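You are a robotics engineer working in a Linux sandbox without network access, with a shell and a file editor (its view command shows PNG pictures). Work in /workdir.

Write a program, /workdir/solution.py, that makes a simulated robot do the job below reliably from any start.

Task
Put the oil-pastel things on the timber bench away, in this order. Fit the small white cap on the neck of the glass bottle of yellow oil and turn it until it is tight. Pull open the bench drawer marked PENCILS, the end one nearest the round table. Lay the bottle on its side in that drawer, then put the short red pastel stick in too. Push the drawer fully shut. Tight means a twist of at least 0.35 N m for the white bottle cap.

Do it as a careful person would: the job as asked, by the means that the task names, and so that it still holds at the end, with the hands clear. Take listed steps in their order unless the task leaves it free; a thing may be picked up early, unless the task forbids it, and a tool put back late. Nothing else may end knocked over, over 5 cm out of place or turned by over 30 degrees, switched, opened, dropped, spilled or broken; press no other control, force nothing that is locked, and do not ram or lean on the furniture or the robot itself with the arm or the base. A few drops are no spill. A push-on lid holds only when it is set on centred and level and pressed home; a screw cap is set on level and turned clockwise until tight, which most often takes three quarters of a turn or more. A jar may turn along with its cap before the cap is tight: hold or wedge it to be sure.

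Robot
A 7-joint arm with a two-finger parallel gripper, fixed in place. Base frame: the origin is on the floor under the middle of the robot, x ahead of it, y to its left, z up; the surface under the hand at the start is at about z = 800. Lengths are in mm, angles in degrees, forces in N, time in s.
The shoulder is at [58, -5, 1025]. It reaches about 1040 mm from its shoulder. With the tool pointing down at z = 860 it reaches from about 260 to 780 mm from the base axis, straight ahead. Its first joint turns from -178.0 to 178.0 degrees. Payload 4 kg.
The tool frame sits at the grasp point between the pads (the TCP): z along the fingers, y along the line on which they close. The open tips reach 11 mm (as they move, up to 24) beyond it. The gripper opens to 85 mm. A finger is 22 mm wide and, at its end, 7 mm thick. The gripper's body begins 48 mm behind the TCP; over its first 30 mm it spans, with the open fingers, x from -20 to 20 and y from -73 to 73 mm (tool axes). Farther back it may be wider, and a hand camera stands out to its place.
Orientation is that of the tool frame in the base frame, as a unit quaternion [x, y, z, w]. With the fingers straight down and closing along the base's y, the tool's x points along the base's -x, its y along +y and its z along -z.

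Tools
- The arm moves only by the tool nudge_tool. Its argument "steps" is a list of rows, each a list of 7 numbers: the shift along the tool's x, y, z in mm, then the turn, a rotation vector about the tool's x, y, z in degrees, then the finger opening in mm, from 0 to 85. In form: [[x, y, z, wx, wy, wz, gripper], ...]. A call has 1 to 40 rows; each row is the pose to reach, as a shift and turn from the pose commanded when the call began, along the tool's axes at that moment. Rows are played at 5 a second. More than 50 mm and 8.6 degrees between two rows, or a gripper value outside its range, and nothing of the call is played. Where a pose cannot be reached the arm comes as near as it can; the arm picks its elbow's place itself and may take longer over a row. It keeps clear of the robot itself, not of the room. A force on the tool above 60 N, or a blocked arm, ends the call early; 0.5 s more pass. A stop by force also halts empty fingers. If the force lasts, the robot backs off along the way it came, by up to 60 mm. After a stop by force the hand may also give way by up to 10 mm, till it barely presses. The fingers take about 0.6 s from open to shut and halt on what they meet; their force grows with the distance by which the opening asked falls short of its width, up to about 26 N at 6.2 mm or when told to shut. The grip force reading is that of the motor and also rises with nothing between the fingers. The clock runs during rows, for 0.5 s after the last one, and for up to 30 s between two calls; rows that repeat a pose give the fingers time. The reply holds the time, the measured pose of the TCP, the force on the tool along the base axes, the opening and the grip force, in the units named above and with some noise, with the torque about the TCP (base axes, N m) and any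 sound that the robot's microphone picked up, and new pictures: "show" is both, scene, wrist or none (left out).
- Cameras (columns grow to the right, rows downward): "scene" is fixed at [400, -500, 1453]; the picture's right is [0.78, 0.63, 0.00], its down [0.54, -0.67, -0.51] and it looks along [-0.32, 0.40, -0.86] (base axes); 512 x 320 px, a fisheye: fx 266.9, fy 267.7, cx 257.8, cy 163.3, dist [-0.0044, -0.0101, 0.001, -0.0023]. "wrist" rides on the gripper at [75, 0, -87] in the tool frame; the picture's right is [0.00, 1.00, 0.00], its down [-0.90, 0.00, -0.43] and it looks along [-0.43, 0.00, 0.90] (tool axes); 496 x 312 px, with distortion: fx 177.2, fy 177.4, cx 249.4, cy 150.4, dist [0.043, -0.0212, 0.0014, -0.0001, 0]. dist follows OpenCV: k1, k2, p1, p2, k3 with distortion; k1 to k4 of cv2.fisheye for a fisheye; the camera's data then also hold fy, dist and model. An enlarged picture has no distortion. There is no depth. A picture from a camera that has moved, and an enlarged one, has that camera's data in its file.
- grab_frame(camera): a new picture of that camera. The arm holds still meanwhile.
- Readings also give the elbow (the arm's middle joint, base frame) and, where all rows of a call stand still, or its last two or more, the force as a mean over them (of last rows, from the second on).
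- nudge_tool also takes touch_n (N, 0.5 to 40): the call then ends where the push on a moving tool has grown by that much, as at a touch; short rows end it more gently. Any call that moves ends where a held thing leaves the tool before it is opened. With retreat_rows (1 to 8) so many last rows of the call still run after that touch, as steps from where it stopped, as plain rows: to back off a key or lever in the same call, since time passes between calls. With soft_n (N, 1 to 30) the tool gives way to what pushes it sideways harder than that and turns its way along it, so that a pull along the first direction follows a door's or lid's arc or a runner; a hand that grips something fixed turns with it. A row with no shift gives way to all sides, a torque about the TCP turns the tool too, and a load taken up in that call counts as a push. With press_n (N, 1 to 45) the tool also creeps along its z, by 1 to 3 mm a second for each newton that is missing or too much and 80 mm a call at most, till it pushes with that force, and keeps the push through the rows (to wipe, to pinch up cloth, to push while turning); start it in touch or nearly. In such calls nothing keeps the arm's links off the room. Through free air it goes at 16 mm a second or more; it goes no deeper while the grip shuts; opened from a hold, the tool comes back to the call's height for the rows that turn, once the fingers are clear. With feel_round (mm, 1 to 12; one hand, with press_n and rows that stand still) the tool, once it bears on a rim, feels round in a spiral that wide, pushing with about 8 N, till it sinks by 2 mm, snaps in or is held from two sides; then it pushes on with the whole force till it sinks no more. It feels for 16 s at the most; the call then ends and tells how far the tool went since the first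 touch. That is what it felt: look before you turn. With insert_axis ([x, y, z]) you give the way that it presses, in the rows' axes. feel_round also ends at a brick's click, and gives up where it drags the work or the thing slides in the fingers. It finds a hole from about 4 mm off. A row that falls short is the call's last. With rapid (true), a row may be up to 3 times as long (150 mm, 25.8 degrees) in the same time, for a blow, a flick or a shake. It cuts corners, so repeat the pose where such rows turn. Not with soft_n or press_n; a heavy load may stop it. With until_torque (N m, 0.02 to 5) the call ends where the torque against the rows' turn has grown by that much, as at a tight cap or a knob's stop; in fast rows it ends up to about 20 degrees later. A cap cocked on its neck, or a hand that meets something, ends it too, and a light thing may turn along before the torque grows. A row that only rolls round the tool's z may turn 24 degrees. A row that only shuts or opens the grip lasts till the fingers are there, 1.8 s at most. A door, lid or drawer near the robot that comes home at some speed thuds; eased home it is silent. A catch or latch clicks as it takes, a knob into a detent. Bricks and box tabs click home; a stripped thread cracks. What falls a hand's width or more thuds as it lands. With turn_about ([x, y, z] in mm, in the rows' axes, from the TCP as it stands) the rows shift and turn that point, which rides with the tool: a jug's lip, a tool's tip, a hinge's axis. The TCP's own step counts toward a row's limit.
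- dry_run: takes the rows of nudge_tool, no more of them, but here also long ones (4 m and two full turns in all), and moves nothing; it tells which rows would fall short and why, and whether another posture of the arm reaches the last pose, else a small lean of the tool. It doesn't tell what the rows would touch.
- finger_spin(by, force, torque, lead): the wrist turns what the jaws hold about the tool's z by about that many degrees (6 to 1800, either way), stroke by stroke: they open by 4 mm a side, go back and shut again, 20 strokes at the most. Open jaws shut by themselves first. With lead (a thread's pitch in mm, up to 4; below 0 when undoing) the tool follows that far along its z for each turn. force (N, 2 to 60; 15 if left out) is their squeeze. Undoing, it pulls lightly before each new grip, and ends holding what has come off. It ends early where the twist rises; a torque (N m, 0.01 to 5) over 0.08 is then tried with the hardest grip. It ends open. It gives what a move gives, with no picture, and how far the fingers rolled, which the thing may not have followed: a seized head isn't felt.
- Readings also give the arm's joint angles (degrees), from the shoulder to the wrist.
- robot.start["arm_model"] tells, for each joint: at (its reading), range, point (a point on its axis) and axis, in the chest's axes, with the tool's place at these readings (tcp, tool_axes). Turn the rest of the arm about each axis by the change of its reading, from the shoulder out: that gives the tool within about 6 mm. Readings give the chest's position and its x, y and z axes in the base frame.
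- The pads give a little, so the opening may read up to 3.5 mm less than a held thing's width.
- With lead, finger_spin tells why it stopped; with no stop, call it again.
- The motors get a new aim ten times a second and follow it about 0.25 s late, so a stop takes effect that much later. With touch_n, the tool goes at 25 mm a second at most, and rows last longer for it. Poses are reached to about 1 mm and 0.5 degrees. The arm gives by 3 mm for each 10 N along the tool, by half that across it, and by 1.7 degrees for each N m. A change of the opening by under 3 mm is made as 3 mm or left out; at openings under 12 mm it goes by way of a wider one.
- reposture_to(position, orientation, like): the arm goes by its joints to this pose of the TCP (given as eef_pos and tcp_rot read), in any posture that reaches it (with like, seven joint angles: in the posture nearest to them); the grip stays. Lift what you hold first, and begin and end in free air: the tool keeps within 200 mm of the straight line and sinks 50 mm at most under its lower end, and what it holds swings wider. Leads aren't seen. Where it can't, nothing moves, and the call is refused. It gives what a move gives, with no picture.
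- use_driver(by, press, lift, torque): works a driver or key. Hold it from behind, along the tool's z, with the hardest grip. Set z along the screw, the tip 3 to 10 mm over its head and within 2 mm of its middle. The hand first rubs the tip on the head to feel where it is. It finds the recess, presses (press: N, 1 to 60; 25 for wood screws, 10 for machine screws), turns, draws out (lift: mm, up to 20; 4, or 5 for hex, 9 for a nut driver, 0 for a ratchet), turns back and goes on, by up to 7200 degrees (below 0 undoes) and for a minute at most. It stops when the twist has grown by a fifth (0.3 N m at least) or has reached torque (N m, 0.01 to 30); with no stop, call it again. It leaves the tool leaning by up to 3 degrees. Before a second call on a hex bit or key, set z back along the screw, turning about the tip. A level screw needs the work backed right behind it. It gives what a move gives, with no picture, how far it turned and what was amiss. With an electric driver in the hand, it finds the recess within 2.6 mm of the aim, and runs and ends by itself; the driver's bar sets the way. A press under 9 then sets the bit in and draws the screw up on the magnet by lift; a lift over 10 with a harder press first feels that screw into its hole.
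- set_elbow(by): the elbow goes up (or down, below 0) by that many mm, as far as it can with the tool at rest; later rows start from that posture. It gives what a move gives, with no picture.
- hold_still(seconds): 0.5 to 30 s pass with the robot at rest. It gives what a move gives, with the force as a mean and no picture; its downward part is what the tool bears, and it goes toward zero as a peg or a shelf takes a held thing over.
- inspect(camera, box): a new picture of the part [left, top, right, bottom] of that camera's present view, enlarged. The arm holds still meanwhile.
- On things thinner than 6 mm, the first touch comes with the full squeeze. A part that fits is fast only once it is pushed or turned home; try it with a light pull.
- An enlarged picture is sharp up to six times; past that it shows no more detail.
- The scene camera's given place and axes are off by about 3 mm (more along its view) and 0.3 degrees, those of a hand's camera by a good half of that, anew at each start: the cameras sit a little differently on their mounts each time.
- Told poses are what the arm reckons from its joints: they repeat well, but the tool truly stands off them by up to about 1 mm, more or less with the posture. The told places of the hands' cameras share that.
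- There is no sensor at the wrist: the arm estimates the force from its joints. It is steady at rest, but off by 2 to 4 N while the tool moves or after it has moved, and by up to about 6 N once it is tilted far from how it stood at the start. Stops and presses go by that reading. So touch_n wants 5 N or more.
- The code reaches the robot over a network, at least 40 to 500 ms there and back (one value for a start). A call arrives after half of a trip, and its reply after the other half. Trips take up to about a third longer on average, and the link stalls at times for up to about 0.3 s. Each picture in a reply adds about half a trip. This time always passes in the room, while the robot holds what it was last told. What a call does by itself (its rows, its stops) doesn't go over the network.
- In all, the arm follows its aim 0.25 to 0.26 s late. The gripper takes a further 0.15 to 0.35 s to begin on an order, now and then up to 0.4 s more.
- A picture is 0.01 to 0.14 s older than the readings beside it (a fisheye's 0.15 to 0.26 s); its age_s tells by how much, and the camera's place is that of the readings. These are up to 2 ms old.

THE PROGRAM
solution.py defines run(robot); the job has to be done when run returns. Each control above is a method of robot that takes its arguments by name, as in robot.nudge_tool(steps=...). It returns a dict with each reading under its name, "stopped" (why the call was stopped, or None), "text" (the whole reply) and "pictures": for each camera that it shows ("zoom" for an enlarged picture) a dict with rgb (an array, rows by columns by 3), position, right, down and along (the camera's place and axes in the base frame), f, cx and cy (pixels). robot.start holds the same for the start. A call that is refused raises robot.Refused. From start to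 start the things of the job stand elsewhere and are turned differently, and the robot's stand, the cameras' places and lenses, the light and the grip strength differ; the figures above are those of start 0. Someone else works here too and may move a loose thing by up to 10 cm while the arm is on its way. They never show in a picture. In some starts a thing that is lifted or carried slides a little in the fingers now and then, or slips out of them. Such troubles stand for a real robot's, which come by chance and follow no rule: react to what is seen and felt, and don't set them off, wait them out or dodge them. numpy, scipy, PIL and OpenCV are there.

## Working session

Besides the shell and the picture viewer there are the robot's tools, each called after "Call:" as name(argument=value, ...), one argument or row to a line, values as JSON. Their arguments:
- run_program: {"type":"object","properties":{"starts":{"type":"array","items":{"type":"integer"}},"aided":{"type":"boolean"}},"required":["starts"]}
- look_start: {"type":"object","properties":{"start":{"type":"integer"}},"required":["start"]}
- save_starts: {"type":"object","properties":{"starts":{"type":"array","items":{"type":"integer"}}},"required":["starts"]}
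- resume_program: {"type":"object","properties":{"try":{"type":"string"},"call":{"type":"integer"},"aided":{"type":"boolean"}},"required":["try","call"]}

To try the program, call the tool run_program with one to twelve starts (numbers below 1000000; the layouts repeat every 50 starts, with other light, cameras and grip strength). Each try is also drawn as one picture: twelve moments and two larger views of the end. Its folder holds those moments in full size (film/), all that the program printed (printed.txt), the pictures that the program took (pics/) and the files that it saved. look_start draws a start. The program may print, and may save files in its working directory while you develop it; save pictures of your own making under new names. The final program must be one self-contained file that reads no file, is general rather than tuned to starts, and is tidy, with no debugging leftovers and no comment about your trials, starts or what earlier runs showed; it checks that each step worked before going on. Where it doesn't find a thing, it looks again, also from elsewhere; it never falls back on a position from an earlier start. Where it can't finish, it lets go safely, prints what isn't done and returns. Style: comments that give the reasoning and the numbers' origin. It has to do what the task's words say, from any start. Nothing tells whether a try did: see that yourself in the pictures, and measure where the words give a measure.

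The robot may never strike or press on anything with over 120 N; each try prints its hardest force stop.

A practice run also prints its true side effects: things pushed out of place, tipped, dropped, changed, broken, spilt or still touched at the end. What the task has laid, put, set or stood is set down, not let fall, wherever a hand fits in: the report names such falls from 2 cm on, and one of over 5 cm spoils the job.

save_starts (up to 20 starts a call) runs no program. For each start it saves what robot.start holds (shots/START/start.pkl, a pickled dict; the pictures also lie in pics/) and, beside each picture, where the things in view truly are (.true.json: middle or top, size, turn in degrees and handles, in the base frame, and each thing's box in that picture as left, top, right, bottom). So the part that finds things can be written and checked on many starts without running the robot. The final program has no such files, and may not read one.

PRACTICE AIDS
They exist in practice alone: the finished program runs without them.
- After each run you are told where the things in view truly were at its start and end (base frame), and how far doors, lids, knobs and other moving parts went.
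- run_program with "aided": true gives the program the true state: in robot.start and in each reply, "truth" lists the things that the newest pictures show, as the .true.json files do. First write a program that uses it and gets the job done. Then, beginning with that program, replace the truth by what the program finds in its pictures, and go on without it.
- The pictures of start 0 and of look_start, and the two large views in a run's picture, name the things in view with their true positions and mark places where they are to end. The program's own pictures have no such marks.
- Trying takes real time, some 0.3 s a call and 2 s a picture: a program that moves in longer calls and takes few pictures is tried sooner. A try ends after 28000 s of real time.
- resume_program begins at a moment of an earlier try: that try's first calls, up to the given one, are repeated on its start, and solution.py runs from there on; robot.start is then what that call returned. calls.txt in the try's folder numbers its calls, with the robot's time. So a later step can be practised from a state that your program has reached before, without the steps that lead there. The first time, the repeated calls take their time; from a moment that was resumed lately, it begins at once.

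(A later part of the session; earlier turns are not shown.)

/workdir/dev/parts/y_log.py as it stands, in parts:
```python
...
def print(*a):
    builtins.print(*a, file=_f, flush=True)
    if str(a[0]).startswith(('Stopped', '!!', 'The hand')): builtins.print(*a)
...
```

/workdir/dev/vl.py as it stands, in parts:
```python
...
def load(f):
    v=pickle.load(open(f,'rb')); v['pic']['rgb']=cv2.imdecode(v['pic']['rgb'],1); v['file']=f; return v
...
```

```bash
cd /workdir; grep -h -A2 "grip<pick<bring_near\|grip<pick<lay_bottle" runs/02[4-7]*/log.txt | grep -v LOOK | grep -v PIC | awk '/w 5[5-8]/' | sed 's/mean force.*//' | cut -c1-200 | awk '{print}' | grep -A1 "grip<pick" | grep -v "^--" | sed -E 's/<rearrange<[a-z_]+//' | head -100
```

```text
28 t45 grip<pick<bring_near p [204.9, 892.6, 863.5] F [-0.4, -1.3, 1.2] M [0.25, 0.14, 0.1] w 57.2 22.6 j [80, 66, -1, 66, 1, -20, 0] 
29 t47 carry<bring_near p [205.0, 892.7, 871.5] F [0.4, -1.1, -3.0] M [0.37, -0.12, -0.15] w 57.2 22.7 j [80, 66, -1, 66, 1, -20, 0] 
111 t201 grip<pick<lay_bottle p [217.4, 613.0, 863.2] F [0.1, -3.2, -0.2] M [0.45, 0.11, 0.09] w 57.2 22.8 j [74, 59, -33, 112, 128, 81, -151] 
112 t202 carry<lay_bottle p [217.4, 608.5, 895.5] F [0.8, -2.5, -5.2] M [0.64, -0.04, 0.13] w 57.2 23.3 j [73, 54, -35, 114, 125, 79, -148] 
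26 t38 grip<pick<bring_near p [763.2, 479.0, 865.2] F [-2.6, 4.1, 2.2] M [-0.32, -0.12, -0.6] w 56.8 43.8 j [34, 61, 0, 81, 0, -30, 0] 
27 t38 carry<bring_near p [763.6, 476.9, 865.6] F [-0.7, 4.6, -3.2] M [-0.39, 0.2, -0.83] w 56.8 43.8 j [34, 61, 0, 81, 0, -30, 0] 
132 t204 grip<pick<lay_bottle p [668.2, 161.4, 862.6] F [0.5, 2.4, -0.2] M [-0.29, 0.1, -0.39] w 57.3 43.2 j [-31, 61, -37, 113, 52, -35, 11] 
133 t206 carry<lay_bottle p [662.6, 165.1, 896.7] F [-0.1, 3.9, -4.9] M [-0.4, 0.02, -0.51] w 57.3 43.5 j [-32, 56, -40, 114, 52, -33, 8] 
26 t41 grip<pick<bring_near p [616.7, 583.1, 864.4] F [1.0, 4.4, 6.9] M [-0.61, 0.37, -0.31] w 56.4 29.1 j [46, 58, 0, 91, 1, -36, -1] 
27 t41 carry<bring_near p [616.2, 582.1, 867.7] F [0.9, 4.1, 0.2] M [-0.52, 0.36, -0.45] w 56.4 29.4 j [46, 57, 0, 91, 1, -36, -1] 
110 t185 grip<pick<lay_bottle p [613.8, 323.3, 863.0] F [0.7, 3.1, 5.1] M [-0.68, 0.38, 0.0] w 57.2 29.1 j [33, 63, 35, 113, -134, 91, 152] 
111 t186 carry<lay_bottle p [611.4, 318.4, 895.9] F [1.5, 4.2, 1.3] M [-0.63, 0.39, -0.23] w 57.2 28.7 j [33, 58, 36, 115, -131, 90, 150] 
25 t43 grip<pick<bring_near p [849.8, -26.3, 863.6] F [3.2, 2.0, 0.8] M [-0.18, 0.4, 0.07] w 56.3 30.6 j [-2, 57, 0, 94, 1, -40, -1] 
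26 t44 carry<bring_near p [849.7, -26.0, 869.0] F [2.2, -0.3, -2.4] M [-0.09, 0.52, 0.22] w 56.3 30.4 j [-2, 56, 0, 95, 1, -39, -1] 
110 t199 grip<pick<lay_bottle p [697.6, -92.2, 863.3] F [0.4, -0.2, 2.4] M [0.01, 0.24, 0.31] w 57.1 30.6 j [-64, 72, -57, 110, -148, 20, -138] 
111 t200 carry<lay_bottle p [694.1, -94.5, 895.3] F [0.8, 0.5, -5.0] M [-0.13, 0.1, 0.28] w 57.1 30.9 j [-65, 68, -59, 111, -149, 18, -140] 
26 t40 grip<pick<bring_near p [898.9, -70.6, 862.4] F [-1.8, -0.2, -2.6] M [-0.29, -0.32, 0.16] w 57.2 29.1 j [-5, 61, 0, 83, 1, -32, 0] 
27 t42 carry<bring_near p [899.8, -70.3, 871.7] F [-1.3, 1.0, -6.0] M [-0.19, -0.21, -0.01] w 57.2 28.8 j [-5, 60, 0, 83, 1, -30, 0] 
118 t200 grip<pick<lay_bottle p [691.5, -95.6, 863.7] F [-2.7, 0.5, -3.8] M [-0.23, -0.54, -0.22] w 56.4 28.6 j [-64, 72, -56, 112, -149, 22, -138] 
119 t201 carry<lay_bottle p [691.9, -94.2, 895.8] F [-1.1, 1.3, -7.1] M [-0.05, -0.42, -0.19] w 56.4 28.4 j [-65, 68, -60, 111, -150, 18, -140] 
101 t186 grip<pick<lay_bottle p [589.5, -232.3, 863.7] F [1.1, 2.3, 2.2] M [0.04, -0.04, -0.21] w 57.4 42.6 j [27, 61, 34, 96, 57, 47, -138] 
102 t187 carry<lay_bottle p [590.5, -231.8, 896.0] F [2.7, 2.0, -2.2] M [0.08, 0.04, -0.59] w 57.4 42.6 j [27, 57, 34, 96, 58, 49, -136] 
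26 t38 grip<pick<bring_near p [153.1, 977.8, 863.9] F [-2.3, 2.7, 0.7] M [0.17, 0.12, -0.44] w 56.0 22.2 j [84, 78, 0, 38, 0, -4, 0] 
27 t40 carry<bring_near p [152.6, 974.1, 864.7] F [-2.9, 2.1, -2.6] M [0.03, -0.03, -0.63] w 56.0 22.1 j [84, 77, 0, 38, 0, -2, 0] stops so far: 1|stopped in row 5: the arm was bl
27 t46 grip<pick<bring_near p [800.6, 358.7, 862.6] F [-1.8, 0.1, -1.4] M [-0.2, -0.08, -0.48] w 56.0 43.3 j [26, 59, 0, 87, 1, -34, -1] 
28 t48 carry<bring_near p [800.6, 359.4, 872.3] F [0.6, -1.0, -5.3] M [-0.07, 0.03, -0.26] w 56.0 44.2 j [26, 58, 0, 87, 1, -33, -1] 
140 t260 grip<pick<lay_bottle p [657.3, 170.8, 862.8] F [-1.0, -4.1, -0.9] M [0.04, 0.18, -0.12] w 56.3 43.4 j [-30, 59, -36, 115, 51, -37, 11] 
141 t261 carry<lay_bottle p [657.2, 174.8, 895.7] F [0.2, -1.1, -4.8] M [-0.03, 0.19, -0.22] w 56.3 43.7 j [-31, 55, -39, 115, 52, -34, 8] 
25 t36 grip<pick<bring_near p [617.3, 636.8, 863.7] F [0.0, 0.1, -2.7] M [0.2, -0.42, -0.27] w 56.3 35.5 j [48, 61, -1, 82, 0, -31, 0] 
26 t38 carry<bring_near p [617.1, 636.3, 872.0] F [-0.3, -0.2, -4.6] M [-0.1, -0.12, -0.32] w 56.3 36.3 j [48, 60, -1, 82, 0, -30, 0] 
117 t190 grip<pick<lay_bottle p [622.7, 310.5, 863.4] F [-0.4, -0.6, -1.1] M [-0.11, -0.11, -0.07] w 56.3 36.0 j [31, 62, 34, 113, -133, 90, 152] 
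118 t191 carry<lay_bottle p [620.8, 313.3, 895.5] F [-1.0, 0.6, -4.7] M [-0.22, -0.2, -0.5] w 56.3 35.9 j [32, 58, 36, 114, -132, 89, 150] 
26 t38 grip<pick<bring_near p [1031.1, -103.5, 862.5] F [-1.0, 0.3, -0.2] M [0.07, -0.24, 0.18] w 56.8 24.6 j [-6, 77, 0, 40, 1, -5, -1] 
27 t40 carry<bring_near p [1029.9, -104.0, 862.7] F [0.2, 0.7, -3.0] M [-0.04, -0.13, 0.04] w 56.8 25.1 j [-6, 76, 0, 40, 2, -4, -1] 
119 t201 grip<pick<lay_bottle p [671.4, -125.8, 863.0] F [2.2, 1.3, -0.1] M [-0.17, -0.08, -0.2] w 56.4 24.7 j [30, 56, 30, 116, -52, -42, -6] 
120 t202 carry<lay_bottle p [674.8, -122.3, 895.9] F [0.6, -0.3, -7.1] M [-0.26, -0.55, 0.05] w 56.4 24.4 j [32, 51, 32, 116, -54, -38, -1] 
28 t42 grip<pick<bring_near p [372.4, -831.9, 864.0] F [-2.1, -0.8, -2.4] M [-0.31, -0.34, 0.41] w 56.9 37.7 j [-69, 65, 1, 71, 0, -24, -1] 
29 t43 carry<bring_near p [372.8, -830.4, 866.2] F [-3.9, -0.5, -7.8] M [-0.46, -0.31, 0.39] w 56.9 37.8 j [-69, 64, 1, 71, 0, -23, -1] 
144 t228 grip<pick<lay_bottle p [214.4, -605.0, 863.2] F [-0.9, 1.0, -2.0] M [-0.05, -0.48, 0.15] w 56.5 38.0 j [-121, 60, -36, 114, 52, -37, 11] 
145 t229 carry<lay_bottle p [215.0, -605.0, 896.4] F [-1.9, -0.3, -6.6] M [-0.16, -0.23, 0.27] w 56.5 38.5 j [-122, 55, -38, 114, 53, -33, 6] 
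27 t48 grip<pick<bring_near p [521.8, 443.8, 863.5] F [-0.4, -1.6, 4.9] M [0.07, 0.33, 0.25] w 56.9 43.8 j [67, 61, -6, 82, 83, 75, -141] 
28 t49 carry<bring_near p [521.5, 443.7, 869.5] F [-1.0, -0.4, -3.3] M [-0.04, -0.03, 0.06] w 56.9 43.6 j [67, 60, -6, 82, 83, 75, -141] 
141 t250 grip<pick<lay_bottle p [588.1, 241.7, 862.8] F [-1.3, -3.3, -0.6] M [0.31, -0.11, 0.25] w 57.3 43.5 j [-38, 75, -62, 121, 20, -24, 60] 
142 t251 carry<lay_bottle p [589.2, 245.6, 895.5] F [-0.4, -0.6, -7.4] M [0.52, -0.27, 0.09] w 57.3 43.8 j [-38, 70, -64, 121, 17, -21, 58] 
27 t39 grip<pick<bring_near p [869.7, 99.3, 863.3] F [0.4, 2.4, 1.3] M [0.24, 0.37, -0.22] w 57.1 27.2 j [7, 59, 1, 89, 0, -36, 0] 
28 t40 carry<bring_near p [869.2, 99.3, 871.8] F [1.2, 0.9, -3.3] M [0.32, 0.21, -0.07] w 57.1 26.8 j [7, 58, 1, 89, 0, -35, 0] 
123 t195 grip<pick<lay_bottle p [702.2, -15.6, 863.4] F [1.7, 2.1, 1.4] M [0.19, 0.23, 0.0] w 56.8 27.1 j [-57, 72, -57, 110, -146, 21, -140] 
124 t196 carry<lay_bottle p [702.7, -12.6, 895.6] F [1.2, 2.2, -3.9] M [0.33, 0.24, -0.23] w 56.8 26.6 j [-57, 67, -58, 111, -149, 19, -142] 
26 t36 grip<pick<bring_near p [721.6, 551.3, 862.7] F [1.1, 1.6, 2.2] M [-0.07, 0.23, 0.06] w 57.0 34.1 j [40, 62, 0, 78, 0, -28, 0] 
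27 t38 carry<bring_near p [722.1, 551.9, 872.6] F [1.9, 0.3, -2.1] M [0.1, 0.17, -0.01] w 57.0 34.2 j [40, 61, 0, 78, 0, -27, 1] 
142 t210 grip<pick<lay_bottle p [598.9, 315.1, 863.5] F [1.6, 1.0, 0.4] M [0.14, 0.15, 0.07] w 57.0 33.3 j [-16, 60, -38, 114, 52, -35, 12] 
143 t211 carry<lay_bottle p [597.8, 320.3, 895.2] F [2.2, 0.1, -3.2] M [0.15, 0.14, 0.17] w 57.0 33.8 j [-17, 56, -40, 114, 52, -32, 9] 
25 t34 grip<pick<bring_near p [802.8, 240.4, 863.8] F [-0.6, -2.2, 1.0] M [0.37, 0.31, 0.28] w 55.9 27.9 j [17, 53, -1, 93, -2, -28, 2] 
26 t36 carry<bring_near p [802.5, 239.8, 871.1] F [-0.1, -1.9, -2.8] M [0.06, 0.29, -0.06] w 55.9 28.0 j [17, 52, -1, 94, -2, -27, 2] 
141 t213 grip<pick<lay_bottle p [648.1, 54.7, 863.3] F [-2.1, -0.7, 2.3] M [-0.03, 0.32, -0.03] w 57.3 27.6 j [-36, 55, -25, 120, 55, -46, 6] 
142 t214 carry<lay_bottle p [647.4, 58.5, 895.6] F [-2.0, -1.0, -3.6] M [0.3, 0.14, 0.15] w 57.3 27.7 j [-37, 50, -27, 121, 55, -44, 2] 
26 t41 grip<pick<bring_near p [644.5, -789.9, 863.6] F [0.8, -3.4, 1.5] M [0.44, 0.19, -0.04] w 57.2 35.2 j [-53, 78, 1, 38, -2, -4, 1] 
27 t42 carry<bring_near p [643.5, -789.1, 863.9] F [0.1, -3.2, -1.3] M [0.42, 0.08, 0.0] w 57.2 34.4 j [-53, 78, 0, 38, -2, -3, 1] 
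120 t208 grip<pick<lay_bottle p [334.0, -580.1, 862.3] F [0.8, -4.7, -0.3] M [0.27, -0.01, 0.29] w 57.2 34.5 j [-62, 64, 36, 113, -134, 92, 151] 
121 t209 carry<lay_bottle p [336.7, -581.8, 895.2] F [0.7, -3.9, -4.0] M [0.15, 0.0, 0.18] w 57.2 35.1 j [-60, 59, 38, 114, -132, 90, 148] 
25 t50 grip<pick<bring_near p [715.8, -35.3, 861.4] F [0.8, 2.2, 2.6] M [0.15, 0.2, -0.03] w 56.4 27.0 j [22, 62, -2, 78, 80, 72, -138] 
26 t51 go<bring_near p [715.2, -35.2, 874.9] F [1.7, 1.5, -3.3] M [-0.04, 0.08, -0.31] w 56.4 26.6 j [22, 61, -2, 78, 79, 72, -137] 
26 t47 grip<pick<bring_near p [504.9, -673.1, 862.8] F [0.9, 4.7, 2.4] M [-0.34, 0.05, 0.16] w 57.1 39.1 j [-37, 60, 20, 88, -28, -31, -1] 
27 t48 go<bring_near p [503.8, -673.9, 875.7] F [-1.9, 3.7, -4.9] M [-0.42, -0.11, 0.17] w 57.1 38.4 j [-37, 59, 20, 88, -28, -30, -1] 
29 t45 grip<pick<bring_near p [152.5, 981.1, 862.4] F [-1.5, -0.6, 2.0] M [-0.22, 0.12, -0.33] w 56.0 21.9 j [84, 78, 0, 36, 1, -2, -1] 
30 t47 go<bring_near p [152.7, 976.3, 863.0] F [-3.0, 2.1, 0.2] M [-0.08, -0.1, -0.55] w 56.0 21.8 j [84, 77, -1, 37, 1, 0, 0] stops so far: 1|stopped in row 5: the arm was blocke
24 t49 grip<pick<bring_near p [715.7, -34.8, 861.7] F [-0.3, 1.5, 2.7] M [0.25, 0.22, 0.08] w 56.4 27.1 j [22, 62, -2, 79, 81, 72, -139] 
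25 t50 go<bring_near p [715.7, -35.1, 875.4] F [0.5, 1.5, -3.5] M [-0.12, 0.03, -0.12] w 56.4 27.0 j [22, 61, -2, 78, 80, 72, -137] 
122 t254 grip<pick<lay_bottle p [560.0, -302.8, 861.8] F [-1.3, 1.1, -0.1] M [0.02, -0.34, -0.14] w 57.1 26.5 j [-82, 64, -36, 93, -54, 47, 137] 
123 t255 go<lay_bottle p [560.6, -302.5, 895.9] F [0.8, 0.7, -4.8] M [0.17, -0.22, -0.07] w 57.1 26.6 j [-82, 60, -36, 93, -54, 48, 134] 
27 t47 grip<pick<bring_near p [295.4, -851.8, 864.1] F [-2.2, 0.5, -0.9] M [-0.53, 0.01, 0.17] w 56.8 23.6 j [-74, 64, 1, 72, 1, -25, -2] 
28 t49 go<bring_near p [295.4, -851.7, 876.5] F [-1.3, 0.9, -5.5] M [-0.46, -0.01, 0.21] w 56.8 23.5 j [-74, 63, 1, 72, 2, -24, -2] 
112 t212 grip<pick<lay_bottle p [67.5, -614.3, 860.2] F [-4.1, 0.6, 2.8] M [-0.32, 0.15, 0.19] w 56.8 23.3 j [-132, 58, -31, 116, 52, -42, 10] 
113 t213 go<lay_bottle p [64.6, -610.6, 895.0] F [-2.5, 1.4, -4.3] M [-0.35, 0.05, 0.18] w 56.8 23.9 j [-135, 53, -34, 117, 55, -37, 4] 
25 t42 grip<pick<bring_near p [396.8, -838.5, 864.1] F [0.4, 2.5, 0.3] M [-0.1, 0.08, -0.16] w 56.4 38.8 j [-68, 66, 0, 66, 1, -21, -1] 
26 t44 go<bring_near p [396.6, -838.9, 877.9] F [0.1, 1.9, -4.6] M [-0.29, -0.06, -0.12] w 56.4 38.3 j [-68, 65, 0, 66, 1, -19, -1] 
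123 t221 grip<pick<lay_bottle p [249.9, -588.2, 865.1] F [-2.1, 1.5, 0.3] M [-0.04, -0.05, 0.23] w 57.3 38.7 j [-29, 60, 30, 118, -54, -51, -12] 
124 t222 go<lay_bottle p [252.6, -586.8, 895.3] F [-0.7, 0.1, -4.5] M [-0.2, 0.1, 0.13] w 57.3 38.7 j [-27, 56, 32, 118, -54, -48, -8] 
26 t47 grip<pick<bring_near p [650.3, -383.0, 864.3] F [0.7, -1.6, -3.3] M [-0.49, -0.12, -0.25] w 55.9 29.5 j [-13, 60, -4, 86, -82, -62, 38] 
27 t48 go<bring_near p [650.6, -382.3, 874.7] F [0.3, -2.2, -3.8] M [0.03, -0.09, -0.21] w 55.9 30.0 j [-14, 58, -5, 86, -83, -62, 40] 
125 t230 grip<pick<lay_bottle p [504.4, -373.7, 864.4] F [1.8, -0.6, 0.4] M [0.13, -0.24, -0.65] w 56.4 30.3 j [-39, 57, -31, 122, -53, -85, 20] 
126 t231 go<lay_bottle p [506.6, -373.5, 895.2] F [0.9, 0.1, -4.6] M [-0.29, -0.04, -0.6] w 56.4 29.8 j [-40, 52, -33, 122, -56, -82, 25] 
25 t50 grip<pick<bring_near p [567.1, 641.5, 865.7] F [-0.7, -1.9, 1.7] M [0.27, -0.07, 0.31] w 57.3 38.9 j [52, 58, 1, 88, 1, -35, -1] 
26 t52 go<bring_near p [567.6, 641.0, 876.7] F [1.6, -2.7, -3.2] M [0.45, -0.03, 0.48] w 57.3 38.5 j [52, 57, 0, 89, 1, -34, -1] 
109 t220 grip<pick<lay_bottle p [503.2, 457.8, 866.6] F [0.4, -2.7, 3.4] M [0.23, -0.13, 0.12] w 56.8 38.4 j [-10, 72, -58, 111, -148, 21, -137] 
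110 t221 go<lay_bottle p [502.8, 459.6, 895.8] F [-0.1, -0.7, -2.6] M [0.39, -0.1, 0.0] w 56.8 38.7 j [-10, 68, -59, 112, -151, 18, -139] 
24 t40 grip<pick<bring_near p [740.4, -339.0, 864.8] F [0.1, -0.4, 0.8] M [0.11, 0.03, 0.2] w 56.4 41.6 j [-34, 56, 2, 98, 32, -46, -17] 
25 t42 go<bring_near p [741.5, -339.0, 879.9] F [1.1, -0.5, -0.8] M [0.06, -0.14, 0.15] w 57.1 0.0 j [-34, 54, 2, 98, 33, -44, -18] 
132 t233 grip<pick<lay_bottle p [570.9, -276.8, 864.8] F [-1.5, -0.6, 2.4] M [0.03, -0.15, 0.05] w 56.9 41.4 j [-79, 64, -36, 94, -55, 47, 138] 
133 t234 go<lay_bottle p [571.8, -276.7, 895.5] F [-0.9, -1.4, -1.5] M [0.14, 0.15, 0.25] w 56.9 41.8 j [-79, 60, -36, 94, -55, 48, 134] 
24 t40 grip<pick<bring_near p [862.5, -73.8, 862.5] F [0.8, -0.1, 0.1] M [-0.05, 0.04, 0.14] w 57.2 33.5 j [-6, 56, 0, 88, 1, -25, -1] 
25 t41 go<bring_near p [862.0, -73.8, 875.3] F [1.1, -0.3, -2.6] M [0.0, 0.17, 0.16] w 57.2 33.8 j [-6, 54, 0, 88, 1, -23, -1] 
128 t240 grip<pick<lay_bottle p [605.2, -232.0, 863.0] F [1.4, 1.2, 0.7] M [0.15, 0.32, -0.12] w 56.4 33.6 j [-25, 58, -34, 120, -51, -85, 24] 
129 t241 go<lay_bottle p [613.6, -227.8, 895.5] F [1.1, -0.1, -2.6] M [0.15, 0.26, 0.05] w 56.4 33.6 j [-25, 54, -36, 119, -55, -83, 28] 
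86 t176 grip<pick<lay_bottle p [599.8, 311.2, 863.0] F [-0.4, 1.1, -0.9] M [-0.04, 0.08, -0.08] w 57.2 30.8 j [-18, 65, -37, 114, 54, -44, 15] 
87 t178 go<lay_bottle p [598.9, 315.2, 895.2] F [-1.2, 0.0, -3.3] M [-0.12, 0.12, -0.16] w 57.2 30.8 j [-19, 61, -39, 115, 54, -42, 12] 
25 t43 grip<pick<bring_near p [455.6, 697.0, 863.4] F [0.8, -1.9, 0.3] M [0.27, 0.07, 0.48] w 56.8 28.7 j [60, 58, 0, 92, 1, -37, 0] 
26 t45 go<bring_near p [454.9, 696.5, 875.6] F [1.0, -1.7, -5.2] M [0.38, -0.19, 0.31] w 56.8 28.7 j [60, 56, 0, 92, 0, -36, 0] 
135 t240 grip<pick<lay_bottle p [416.0, 513.9, 861.6] F [1.2, -2.7, -1.8] M [0.09, -0.18, 0.51] w 57.2 28.9 j [56, 63, -31, 115, 133, 91, -157] 
136 t241 go<lay_bottle p [413.8, 517.2, 896.5] F [1.5, -2.2, -6.5] M [0.37, -0.23, 0.37] w 57.2 28.9 j [55, 59, -33, 115, 131, 89, -154] 
```

```bash
cd /workdir; cut -c1-330 runs/025_start116/log.txt | tail -12; cat runs/027_start116/printed.txt; grep -n "" runs/027_start116/calls.txt | sed -n 28,36p | cut -c1-600
```

```text
7 t18 reposture<reposture<travel<travel<look_from_above<search<need<cap_bottle p [580.2, 86.1, 1160.6] F [-2.5, -0.2, -0.1] M [0.37, -0.38, -0.32] w 85.1 0.2 j [-1, 7, -13, 87, 6, 54, -5] 
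8 t22 reposture<reposture<travel<travel<look_from_above<search<need<cap_bottle p [177.5, 578.7, 1116.5] F [0.4, -1.4, -0.2] M [0.28, 0.22, -0.24] w 85.1 0.0 j [61, 18, -24, 82, 12, 50, -9] 
13 t27 reposture<travel<travel<pick<bring_near<rearrange<cap_bottle p [143.8, 885.9, 1020.1] F [-2.7, -1.1, 1.7] M [-0.07, -0.03, -0.59] w 85.1 0.1 j [84, 51, 0, 68, 0, -7, 0] 
14 t28 grip<pick<bring_near<rearrange<cap_bottle p [144.1, 885.8, 1020.4] F [-2.7, -1.3, 1.6] M [-0.03, -0.03, -0.61] w 85.1 0.0 j [84, 51, 0, 68, 0, -7, 0] mean force: [-2.8, -1.1, 1.58]
17 t30 go<pick<bring_near<rearrange<cap_bottle p [144.3, 886.5, 900.4] F [-1.7, 0.4, -0.7] M [0.11, 0.04, -0.31] w 85.1 0.1 j [84, 62, -1, 70, 0, -20, 1] 
20 t31 go<pick<bring_near<rearrange<cap_bottle p [143.2, 886.0, 900.2] F [-2.9, 1.0, 1.1] M [-0.05, 0.01, -0.58] w 85.1 0.0 j [85, 61, 0, 71, -1, -20, 1] 
21 t33 go<pick<bring_near<rearrange<cap_bottle p [148.9, 927.2, 883.9] F [-2.8, -1.0, 1.1] M [-0.16, -0.06, -0.43] w 85.1 0.0 j [84, 68, -1, 58, 0, -14, 1] 
24 t36 feel<pick<bring_near<rearrange<cap_bottle p [151.7, 979.4, 863.6] F [-2.6, -0.3, 0.6] M [-0.03, 0.01, -0.5] w 85.1 0.0 j [84, 78, -1, 37, 0, -3, 1] 
25 t37 go<settle<pick<bring_near<rearrange<cap_bottle p [152.7, 977.8, 862.7] F [-2.9, 1.1, 0.2] M [0.0, 0.15, -0.58] w 85.1 0.0 j [84, 78, 0, 38, 0, -4, 0] 
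26 t38 grip<pick<bring_near<rearrange<cap_bottle p [153.1, 977.8, 863.9] F [-2.3, 2.7, 0.7] M [0.17, 0.12, -0.44] w 56.0 22.2 j [84, 78, 0, 38, 0, -4, 0] mean force: [-2.28, 1.94, 0.46]
27 t40 carry<bring_near<rearrange<cap_bottle p [152.6, 974.1, 864.7] F [-2.9, 2.1, -2.6] M [0.03, -0.03, -0.63] w 56.0 22.1 j [84, 77, 0, 38, 0, -2, 0] stops so far: 1|stopped in row 5: the arm was blocked; the commanded pose is now the measured one
Stopped: the arm was stopped while carrying. Not done: capping the bottle, opening the drawer, laying the bottle in the drawer, putting the pastel in, shutting the drawer.
!! stop 30 go<bring_near<rearrange<cap_bottle stopped in row 5: the arm was blocked; the commanded pose is now the measured one
Stopped: the arm was stopped on its way. Not done: capping the bottle, opening the drawer, laying the bottle in the drawer, putting the pastel in, shutting the drawer.
!! let go 36
28:28 42.7 s nudge_tool
29:29 44.8 s nudge_tool
30:30 46.9 s nudge_tool
31:31 49.5 s nudge_tool
32:32 51.3 s nudge_tool
33:33 53.0 s nudge_tool
34:34 54.2 s nudge_tool
35:35 55.5 s nudge_tool
36:36 58.1 s nudge_tool
```

```bash
cd /workdir; sed -n '/^24 /,/^33 /p' runs/027_start132/log.txt | cut -c1-330; cat runs/027_start132/printed.txt | tail -20; echo; for f in runs/02[0-7]*/log.txt; do grep -H "left the tool" $f | cut -c1-250; done
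```

```text
24 t40 grip<pick<bring_near<rearrange<cap_bottle p [740.4, -339.0, 864.8] F [0.1, -0.4, 0.8] M [0.11, 0.03, 0.2] w 56.4 41.6 j [-34, 56, 2, 98, 32, -46, -17] mean force: [0.19, -0.18, 0.76]
25 t42 go<bring_near<rearrange<cap_bottle p [741.5, -339.0, 879.9] F [1.1, -0.5, -0.8] M [0.06, -0.14, 0.15] w 57.1 0.0 j [-34, 54, 2, 98, 33, -44, -18] 
26 t45 go<bring_near<rearrange<cap_bottle p [575.8, -277.4, 880.8] F [5.3, -0.6, 9.1] M [0.35, 0.16, 0.01] w 55.9 41.6 j [-54, 51, 3, 110, 81, -66, -21] 
27 t46 go<bring_near<rearrange<cap_bottle p [575.8, -277.4, 880.7] F [5.9, 0.0, 14.8] M [0.37, 0.01, -0.17] w 55.9 41.4 j [-54, 51, 3, 109, 81, -66, -22] 
28 t47 go<bring_near<rearrange<cap_bottle p [575.6, -277.3, 880.8] F [7.3, 0.2, 21.3] M [0.44, 0.15, -0.1] w 55.9 41.4 j [-54, 51, 3, 109, 81, -66, -22] 
29 t48 go<bring_near<rearrange<cap_bottle p [575.4, -277.2, 880.8] F [8.4, 0.9, 28.1] M [0.45, 0.33, -0.21] w 55.9 41.3 j [-54, 51, 3, 109, 82, -66, -22] 
30 t49 feel<set_down<bring_near<rearrange<cap_bottle p [575.0, -277.4, 880.7] F [1.1, 0.3, 2.9] M [0.12, 0.3, -0.04] w 55.9 41.3 j [-55, 51, 3, 109, 82, -66, -22] stopped in row 3: the force on the tool changed by as much as was asked; the commanded pose now lies on the row's line, as far along as the tool got
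31 t50 feel<set_down<bring_near<rearrange<cap_bottle p [574.8, -277.4, 880.7] F [1.0, -0.1, 0.0] M [0.12, 0.27, -0.02] w 55.9 41.4 j [-55, 51, 3, 109, 82, -66, -22] stopped in row 3: the force on the tool changed by as much as was asked; the commanded pose now lies on the row's line, as far along as the tool got
32 t52 grip<set_down<bring_near<rearrange<cap_bottle p [575.9, -278.0, 880.8] F [0.5, -0.1, 2.0] M [0.08, 0.17, -0.02] w 85.2 0.2 j [-55, 51, 3, 109, 82, -66, -22] mean force: [0.6, -0.11, 1.67]
33 t54 go<bring_near<rearrange<cap_bottle p [485.2, -304.4, 899.9] F [1.0, -0.8, 1.9] M [0.13, 0.22, 0.18] w 85.2 0.0 j [-64, 47, 7, 113, 92, -73, -21] 
  File "solution.py", line 1497, in run
    job.repeat(steps[0][1])
    ~~~~~~~~~~^^^^^^^^^^^^^
  File "solution.py", line 943, in repeat
    self.let_go()
    ~~~~~~~~~~~^^
  File "solution.py", line 1540, in logged
    r = inner(*a, **k); show(r, *a); return r
  File "solution.py", line 1074, in let_go
    self.hand.go(*way[::-1], speed=120)
    ~~~~~~~~~~~~^^^^^^^^^^^^^^^^^^^^^^^
  File "solution.py", line 372, in go
    if not self.move(target, **options) and not self.move(target, 60, touch_n=15):
           ~~~~~~~~~^^^^^^^^^^^^^^^^^^^
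  File "solution.py", line 364, in move
    return self.play(np.outer((1 - np.cos(np.pi * np.arange(1, count + 1) / count)) / 2, whole), **options)
           ~~~~~~~~~^^^^^^^^^^^^^^^^^^^^^^^^^^^^^^^^^^^^^^^^^^^^^^^^^^^^^^^^^^^^^^^^^^^^^^^^^^^^^^^^^^^^^^^
  File "solution.py", line 349, in play
    raise Slipped()
<run_path>.Slipped

runs/027_start132/log.txt:158 t276 go<bring_near<rearrange<put_pastel p [620.4, -177.1, 843.3] F [0.0, -1.7, -0.5] M [0.08, -0.05, 0.0] w 12.0 0.7 j [-20, 42, -2, 85, 0, 43, 10] stopped in row 12: the held thing left the tool; the commanded pose is n
runs/027_start132/log.txt:!! stop 158 go<bring_near<rearrange<put_pastel stopped in row 12: the held thing left the tool; the commanded pose is now the measured one
```

View /workdir/runs/027_start132/film.png

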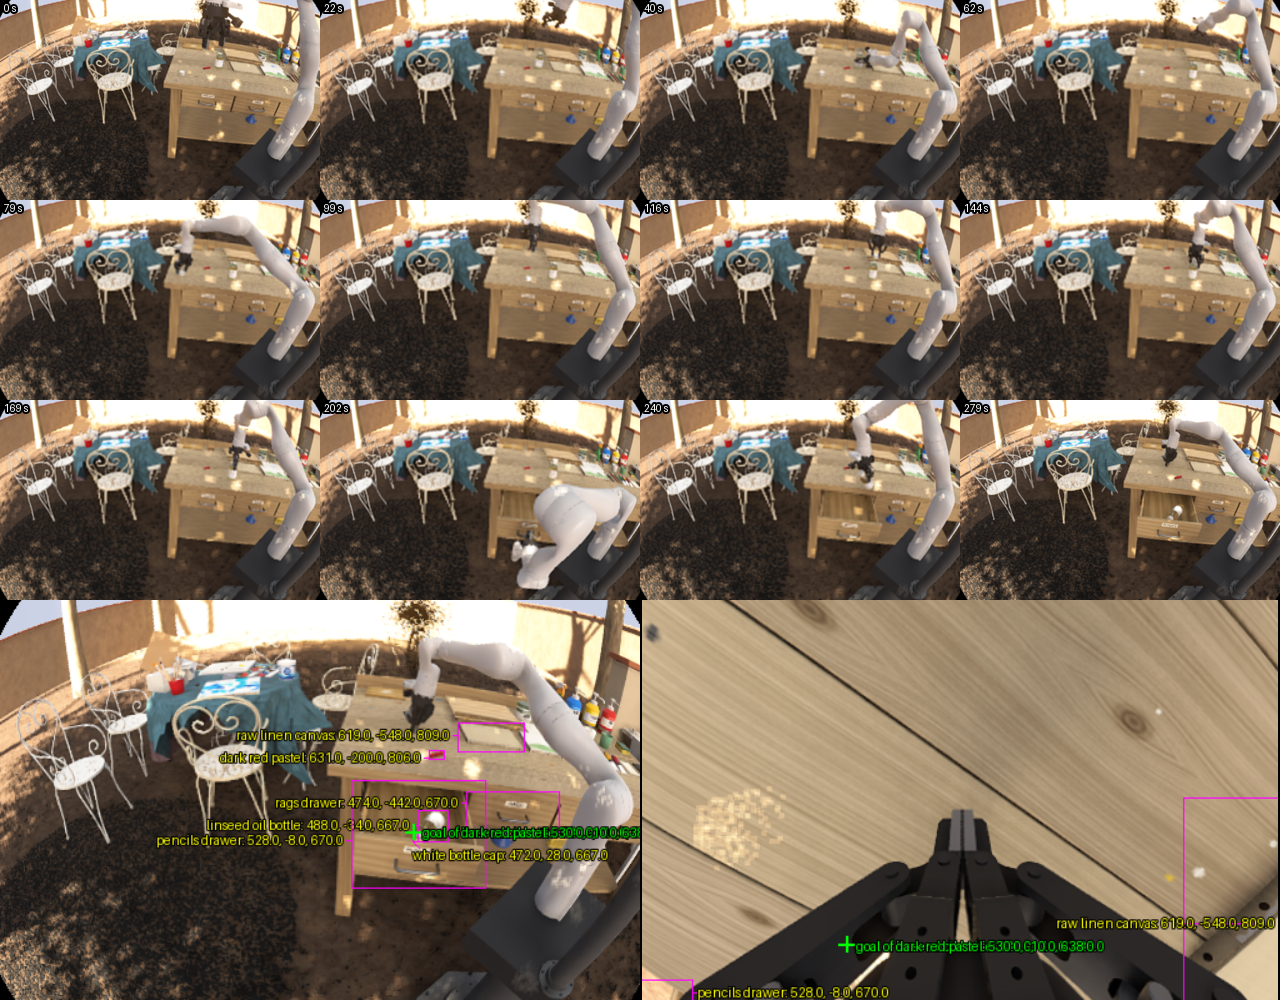

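```bash
cd /workdir; cat > dev/slides.py <<'E'
import re,glob,sys
for f in sorted(glob.glob('runs/0*/log.txt')):
    if f.split('/')[1] < sys.argv[1]: continue
    out=[]; held=None
    for l in open(f):
        m=re.match(r'(\d+) t\d+ (\S+) p \[(.*?)\] F \[(.*?)\] M \[(.*?)\] w (\S+) (\S+)',l)
        if not m: continue
        n,where,p,F,M,w,g=m.groups(); w=float(w); g=float(g); z=float(p.split(',')[2])
        if where.startswith('grip<pick') and g>10: held=(w,g,z); continue
        if where.startswith('grip'): held=None
        if held and (g<0.6*held[1] or abs(w-held[0])>2): out.append(f'{n}:{where[:22]} w{w} g{g}')
        if held and where.startswith('feel<set_down'): out.append(f'[{where.split("<")[2][:7]} w{held[0]:.0f} z{z:.0f}' + (f' d{z-held[2]:.0f}]' if 'bring' in where else ']'))
    print(f.split('/')[1], ' '.join(out))
E
python dev/slides.py 024
```

```text
024_start108 [bring_n w57 z862 d-1] [lay_bot w57 z667] [put_pas w12 z670]
024_start111 [bring_n w57 z865 d-0] [bring_n w34 z828 d0] [lay_bot w57 z671] [put_pas w12 z664]
024_start112 [bring_n w56 z864 d0] [lay_bot w57 z668] [put_pas w12 z665]
024_start113 [bring_n w56 z864 d0] [lay_bot w57 z670] [bring_n w12 z829 d-0] [put_pas w12 z667]
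025_start114 [bring_n w57 z862 d0] [lay_bot w56 z685] [put_pas w12 z664]
025_start115 [lay_bot w57 z670] [bring_n w64 z828 d0] [put_pas w12 z664]
025_start116 
025_start117 [bring_n w56 z863 d0] [bring_n w34 z829 d-0] [lay_bot w56 z671] [put_pas w12 z667]
025_start118 [bring_n w56 z863 d-0] [lay_bot w56 z670] [bring_n w12 z824 d-1] [put_pas w12 z664]
025_start119 [bring_n w57 z863 d0] [lay_bot w56 z670] [bring_n w64 z829 d-0] [put_pas w12 z664]
025_start120 [bring_n w57 z864 d-0] [bring_n w34 z828 d-0] [lay_bot w56 z670] [bring_n w12 z829 d0] [put_pas w12 z665]
025_start121 [bring_n w57 z864 d0] [bring_n w34 z827 d-1] [lay_bot w57 z670] [bring_n w64 z830 d1] [put_pas w12 z665]
025_start122 [bring_n w57 z863 d0] [lay_bot w57 z671] [put_pas w12 z667]
025_start123 [bring_n w57 z863 d0] [bring_n w34 z828 d0] [lay_bot w57 z670] [put_pas w12 z666]
025_start124 [bring_n w56 z864 d0] [bring_n w34 z828 d0] [lay_bot w57 z669] [put_pas w12 z665]
025_start125 [bring_n w57 z864 d0] [lay_bot w57 z670] [bring_n w12 z828 d0] [put_pas w12 z665]
026_start126 [bring_n w56 z862 d0] [bring_n w34 z828 d0]
026_start127 [bring_n w57 z879 d16] [bring_n w57 z879 d16]
027_start116 [let_go w56 z863]
027_start126 [bring_n w56 z862 d0] [bring_n w34 z828 d0] [lay_bot w57 z666] [put_pas w12 z667]
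027_start128 [bring_n w57 z864 d0] [lay_bot w57 z674] [put_pas w12 z666]
027_start129 [bring_n w56 z864 d0] [bring_n w34 z830 d-0] [lay_bot w57 z669] [put_pas w12 z667]
027_start130 [bring_n w56 z864 d-0] [bring_n w34 z830 d-0] [lay_bot w56 z672] [put_pas w12 z665]
027_start131 [bring_n w57 z866 d0] [lay_bot w57 z672] [bring_n w64 z829 d-0] [put_pas w12 z665]
027_start132 25:go<bring_near<rearrang w57.1 g0.0 [bring_n w56 z881 d16] [bring_n w56 z881 d16] [bring_n w34 z831 d0] [lay_bot w57 z679] [lay_bot w57 z679] 158:go<bring_near<rearrang w12.0 g0.7 159:go<let_go w0.0 g33.5
027_start133 [bring_n w57 z863 d1] [lay_bot w56 z672] [bring_n w12 z830 d0] [put_pas w12 z665]
027_start134 [lay_bot w57 z670] [put_pas w12 z668]
027_start135 [bring_n w57 z863 d-0] [bring_n w34 z829 d-0] [lay_bot w57 z668] [bring_n w12 z831 d0] [put_pas w12 z664]
027_start136 [bring_n w56 z869 d2] [bring_n w56 z869 d2] 46:go<bring_near<rearrang w34.0 g9.8 [bring_n w34 z831 d0] [lay_bot w56 z674] [bring_n w64 z830 d0] [put_pas w12 z667]
027_start137 [bring_n w57 z865 d2] [bring_n w34 z830 d-0] [lay_bot w56 z674] [put_pas w12 z665]
```

```bash
cd /workdir; cat > dev/movers.py <<'E'
import pickle,glob,sys,numpy as np
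N={"bottle": "linseed oil bottle", "cap": "white bottle cap", "pastel": "dark red pastel"}
for d in sorted(glob.glob('runs/02[6-9]_*')+glob.glob('runs/03*')):
    seq={k:[] for k in N}
    for f in sorted(glob.glob(d+'/v*.pkl')):
        v=pickle.load(open(f,'rb'))
        for k,n in N.items():
            t=v['truth'].get(n)
            if t and (not seq[k] or np.linalg.norm(np.subtract(t['centre'],seq[k][-1][1]))>8): seq[k].append((f.split('/')[-1][1:4],t['centre']))
    print(d[5:], ' | '.join(k+' '+' '.join(f"{n}:{c[0]:.0f},{c[1]:.0f}" for n,c in s[:3]) for k,s in seq.items()))
E
python dev/movers.py; ls shots | head -50; grep -h "!!" runs/02[4-7]*/log.txt | cut -c1-150 | head -40
```

```text
026_start126 bottle 002:716,-35 035:573,-295 | cap 009:764,-127 053:697,-169 066:572,-298 | pastel 002:766,-361
026_start127 bottle 002:507,-675 037:335,-519 | cap 009:500,-530 049:337,-511 051:338,-518 | pastel 002:237,-636
027_start116 bottle 002:153,981 | cap 009:50,630 | pastel 002:202,859
027_start126 bottle 002:716,-35 034:563,-303 132:440,-120 | cap 009:764,-127 051:690,-178 063:563,-306 | pastel 002:766,-361 152:546,-65 166:736,-255
027_start128 bottle 002:296,-853 037:65,-616 122:226,-297 | cap 002:450,-530 049:62,-619 051:63,-615 | pastel 002:183,-496 147:344,-285 161:344,-544
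027_start129 bottle 002:397,-839 035:251,-591 133:275,-317 | cap 009:500,-580 052:428,-560 064:248,-596 | pastel 002:244,-805 156:389,-357 170:389,-626
027_start130 bottle 002:650,-387 036:508,-376 135:500,-64 | cap 009:764,-127 053:719,-120 065:508,-376 | pastel 002:648,-274 158:426,-147 172:616,-337
027_start131 bottle 002:569,645 035:505,463 119:775,97 | cap 009:550,330 047:506,462 049:505,463 | pastel 002:763,557 145:546,322 160:656,106
027_start132 bottle 002:740,-339 038:575,-278 143:488,-34 | cap 008:799,-21 058:649,-117 070:578,-280 | pastel 002:776,-244
027_start133 bottle 003:866,-75 034:614,-227 107:607,-235 | cap 005:630,-50 046:609,-224 048:612,-227 | pastel 003:839,-269 162:611,-201 177:333,-305
027_start134 bottle 002:601,316 096:534,123 132:724,313 | cap 009:622,410 029:602,315 031:601,317 | pastel 002:703,466 118:609,73 132:799,263
027_start135 bottle 002:456,698 035:416,519 145:173,417 | cap 009:198,764 054:289,647 068:415,519 | pastel 002:401,814 168:382,545 183:81,493
027_start136 bottle 002:814,-329 036:605,-305 133:439,-124 | cap 009:764,-127 053:709,-153 065:603,-303 | pastel 002:697,-514 162:538,-342 177:510,-24
027_start137 bottle 002:869,-326 034:500,-445 130:417,-33 | cap 008:764,-57 051:656,-136 063:500,-446 | pastel 002:552,-277 150:494,61 164:684,-129
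0
1
10
11
12
13
14
15
16
17
18
19
2
20
21
22
23
24
25
26
27
28
29
3
30
31
32
33
34
35
36
37
38
39
4
5
6
7
8
9
!! torque 0.34
!! stop 30 go<bring_near<rearrange<cap_bottle stopped in row 5: the arm was blocked; the commanded pose is now the measured one
!! let go 36
!! again bottle [479.2 -11.2 667. ] [486.2 -29.2 667. ]
!! stop 158 go<bring_near<rearrange<put_pastel stopped in row 12: the held thing left the tool; the commanded pose is now the measured one
!! torque 0.17
!! again pastel [384.3 547.8 806. ] [381.3 546.8 806. ]
```

```bash
cd /workdir; cat > dev/movers2.py <<'E'
import pickle,glob,sys,json,numpy as np
N={"bottle": "linseed oil bottle", "cap": "white bottle cap", "pastel": "dark red pastel"}
for d in sorted(glob.glob('runs/02[6-9]_*')+glob.glob('runs/03*')):
    s=int(d.split('start')[1])%50
    T={}
    for f in glob.glob(f'shots/{s}/pics/*.true.json'):
        j=json.load(open(f)); j=j if isinstance(j,list) else j.get('things',j)
        for t in j: T[t['name']]=t
    first={}
    for f in sorted(glob.glob(d+'/v*.pkl')):
        v=pickle.load(open(f,'rb'))
        for k,n in N.items():
            if n in v['truth']: first.setdefault(k,v['truth'][n]['centre'])
    print(d[5:], {k:(int(np.linalg.norm(np.subtract(first[k],T[n]['centre']))) if n in T and k in first else None) for k,n in N.items()})
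E
python dev/movers2.py; ls runs/027_start133 | head -8; cat runs/027_start133/printed.txt | head
```

```text
026_start126 {'bottle': 0, 'cap': None, 'pastel': 0}
026_start127 {'bottle': 0, 'cap': None, 'pastel': 0}
027_start116 {'bottle': 0, 'cap': None, 'pastel': 0}
027_start126 {'bottle': 0, 'cap': None, 'pastel': 0}
027_start128 {'bottle': 0, 'cap': None, 'pastel': 0}
027_start129 {'bottle': 0, 'cap': 0, 'pastel': 0}
027_start130 {'bottle': 0, 'cap': None, 'pastel': 0}
027_start131 {'bottle': 0, 'cap': 0, 'pastel': 0}
027_start132 {'bottle': 0, 'cap': None, 'pastel': 0}
027_start133 {'bottle': 0, 'cap': None, 'pastel': 0}
027_start134 {'bottle': 0, 'cap': None, 'pastel': 0}
027_start135 {'bottle': 0, 'cap': None, 'pastel': 0}
027_start136 {'bottle': 0, 'cap': None, 'pastel': 0}
027_start137 {'bottle': 0, 'cap': None, 'pastel': 0}
calls.txt
film
film.png
log.txt
pics
printed.txt
solution.py
v003_find_bench.pkl
!! torque 0.17
```

```bash
cd /workdir; cat > solution.py <<'E'
import pickle
def run(robot):
    o = robot.grab_frame(camera="wrist")
    pickle.dump(dict(pic=o["pictures"]["wrist"], start={k: v for k, v in robot.start.items() if k != "pictures"}, truth=o.get("truth")), open("held.pkl", "wb"))
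    print([t for t in o.get("truth") if "bottle" in t["name"]])
E
grep -n "lay_bottle" runs/025_start114/log.txt | cut -c1-170 | sed -n 8,22p
```

```text
87:117 t198 go<settle<pick<lay_bottle p [691.2, -95.8, 863.2] F [-0.8, 2.0, -2.5] M [-0.2, -0.17, -0.19] w 85.2 0.0 j [-64, 72, -57, 111, -149, 22, -138] 
88:118 t200 grip<pick<lay_bottle p [691.5, -95.6, 863.7] F [-2.7, 0.5, -3.8] M [-0.23, -0.54, -0.22] w 56.4 28.6 j [-64, 72, -56, 112, -149, 22, -138] mean force: [-1.94,
89:119 t201 carry<lay_bottle p [691.9, -94.2, 895.8] F [-1.1, 1.3, -7.1] M [-0.05, -0.42, -0.19] w 56.4 28.4 j [-65, 68, -60, 111, -150, 18, -140] 
90:120 t203 carry<lay_bottle p [667.5, -215.8, 896.9] F [0.3, 0.7, -4.3] M [-0.1, -0.04, 0.03] w 56.4 28.9 j [-61, 56, -56, 82, -155, -39, -141] 
91:121 t206 carry<lay_bottle p [642.9, -336.1, 894.9] F [-1.3, 2.7, -4.0] M [-0.36, -0.06, 0.27] w 56.4 28.9 j [-44, 63, -45, 41, -144, -84, -121] 
92:122 t208 carry<lay_bottle p [618.5, -458.1, 895.8] F [-0.2, -1.0, -4.0] M [-0.14, -0.09, 0.23] w 56.0 27.7 j [-38, 70, -38, 20, -129, -93, -84] 
93:123 t210 carry<lay_bottle p [592.3, -578.7, 895.4] F [0.5, 0.4, -3.5] M [-0.13, 0.1, 0.21] w 56.0 29.0 j [-53, 67, -44, 34, -124, -71, -48] 
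94:124 t213 carry<lay_bottle p [592.7, -577.5, 689.2] F [-0.9, -1.2, -1.6] M [0.07, -0.24, 0.35] w 56.0 28.0 j [-53, 81, -38, 41, -118, -54, -57] 
95:125 t214 feel<set_down<lay_bottle p [592.5, -577.9, 684.8] F [2.0, -1.0, -0.8] M [0.06, 0.19, 0.03] w 56.0 28.3 j [-53, 82, -38, 40, -118, -54, -58] stopped in row 6: 
96:126 t216 grip<set_down<lay_bottle p [592.4, -577.9, 684.8] F [1.6, 0.2, 1.3] M [-0.11, 0.26, 0.03] w 85.2 0.0 j [-54, 81, -38, 41, -118, -53, -58] mean force: [1.71, -
97:127 t218 go<lay_bottle p [594.0, -577.8, 740.3] F [0.2, -0.3, 0.0] M [-0.11, -0.1, 0.06] w 85.2 0.0 j [-53, 77, -40, 41, -120, -58, -56] 
98:128 t220 go<lay_bottle p [592.8, -578.2, 894.6] F [1.2, 0.9, -0.2] M [-0.32, -0.09, -0.05] w 85.2 0.1 j [-53, 67, -44, 33, -124, -72, -47] 
99:129 t222 go<lay_bottle p [560.6, -549.3, 1020.9] F [0.9, -1.7, -1.1] M [0.07, -0.03, -0.03] w 85.2 0.0 j [-54, 56, -47, 34, -127, -82, -45] 
```

Call:
resume_program(
  try="027_start132",
  call=137,
  aided=true,
)

```text
start 132: the program ran to its end; ended at 242 s after 1 calls; force stops 0; side effects: oil bottle is still touched; picture: runs/028_start132/film.png
truly, at the start (base frame, mm): linseed oil bottle middle [740.0, -339.0, 871.0], turned -60.0 degrees; pencils drawer middle [717.0, -198.0, 670.0], slid to 0.0 (shut 0.0, open 340.0); dark red pastel middle [776.0, -244.0, 806.0], turned -9.0 degrees
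truly, at the end (base frame, mm): linseed oil bottle middle [485.0, -33.0, 875.0], turned 5.0 degrees; pencils drawer middle [528.0, -8.0, 670.0], slid to 268.2 (shut 0.0, open 340.0); pencils drawer tray top [530.0, -10.0, 638.0], turned -135.0 degrees; white bottle cap middle [473.0, 16.0, 914.0], turned 37.0 degrees
truly, parts that move: pencils drawer slides from 0 (shut) to 340 (open) mm: 0 at the start, 0 to 268.2 on the way, 268.2 at the end; rags drawer slides from 0 (shut) to 340 (open) mm: 0 at the start, 0 to 0 on the way, 0 at the end; easel board turns from 0 (shut) to 65 (open) degrees: -0 at the start, -0 to -0 on the way, -0 at the end
[{'name': 'linseed oil bottle', 'centre': [485.0, -33.0, 875.0], 'size': [58.0, 57.0, 143.0], 'yaw': 5.0, 'tilt': 52, 'foot_top_z': [804.0, 946.0]}, {'name': 'white bottle cap', 'centre': [473.0, 16.0, 914.0], 'size': [34.0, 34.0, 22.0], 'yaw': 37.0, 'tilt': 52, 'foot_top_z': [889.0, 940.0]}]
```

```bash
cd /workdir; ls runs/028_start132 runs/028_start132/pics; python - <<'E'
import pickle,cv2
v=pickle.load(open('runs/028_start132/held.pkl','rb'))
cv2.imwrite('view/held.png',cv2.resize(v['pic']['rgb'][...,::-1],None,fx=1.6,fy=1.6))
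E
```

```text
runs/028_start132:
calls.txt
film
film.png
held.pkl
pics
printed.txt
solution.py

runs/028_start132/pics:
169_wrist.json
169_wrist.png
```

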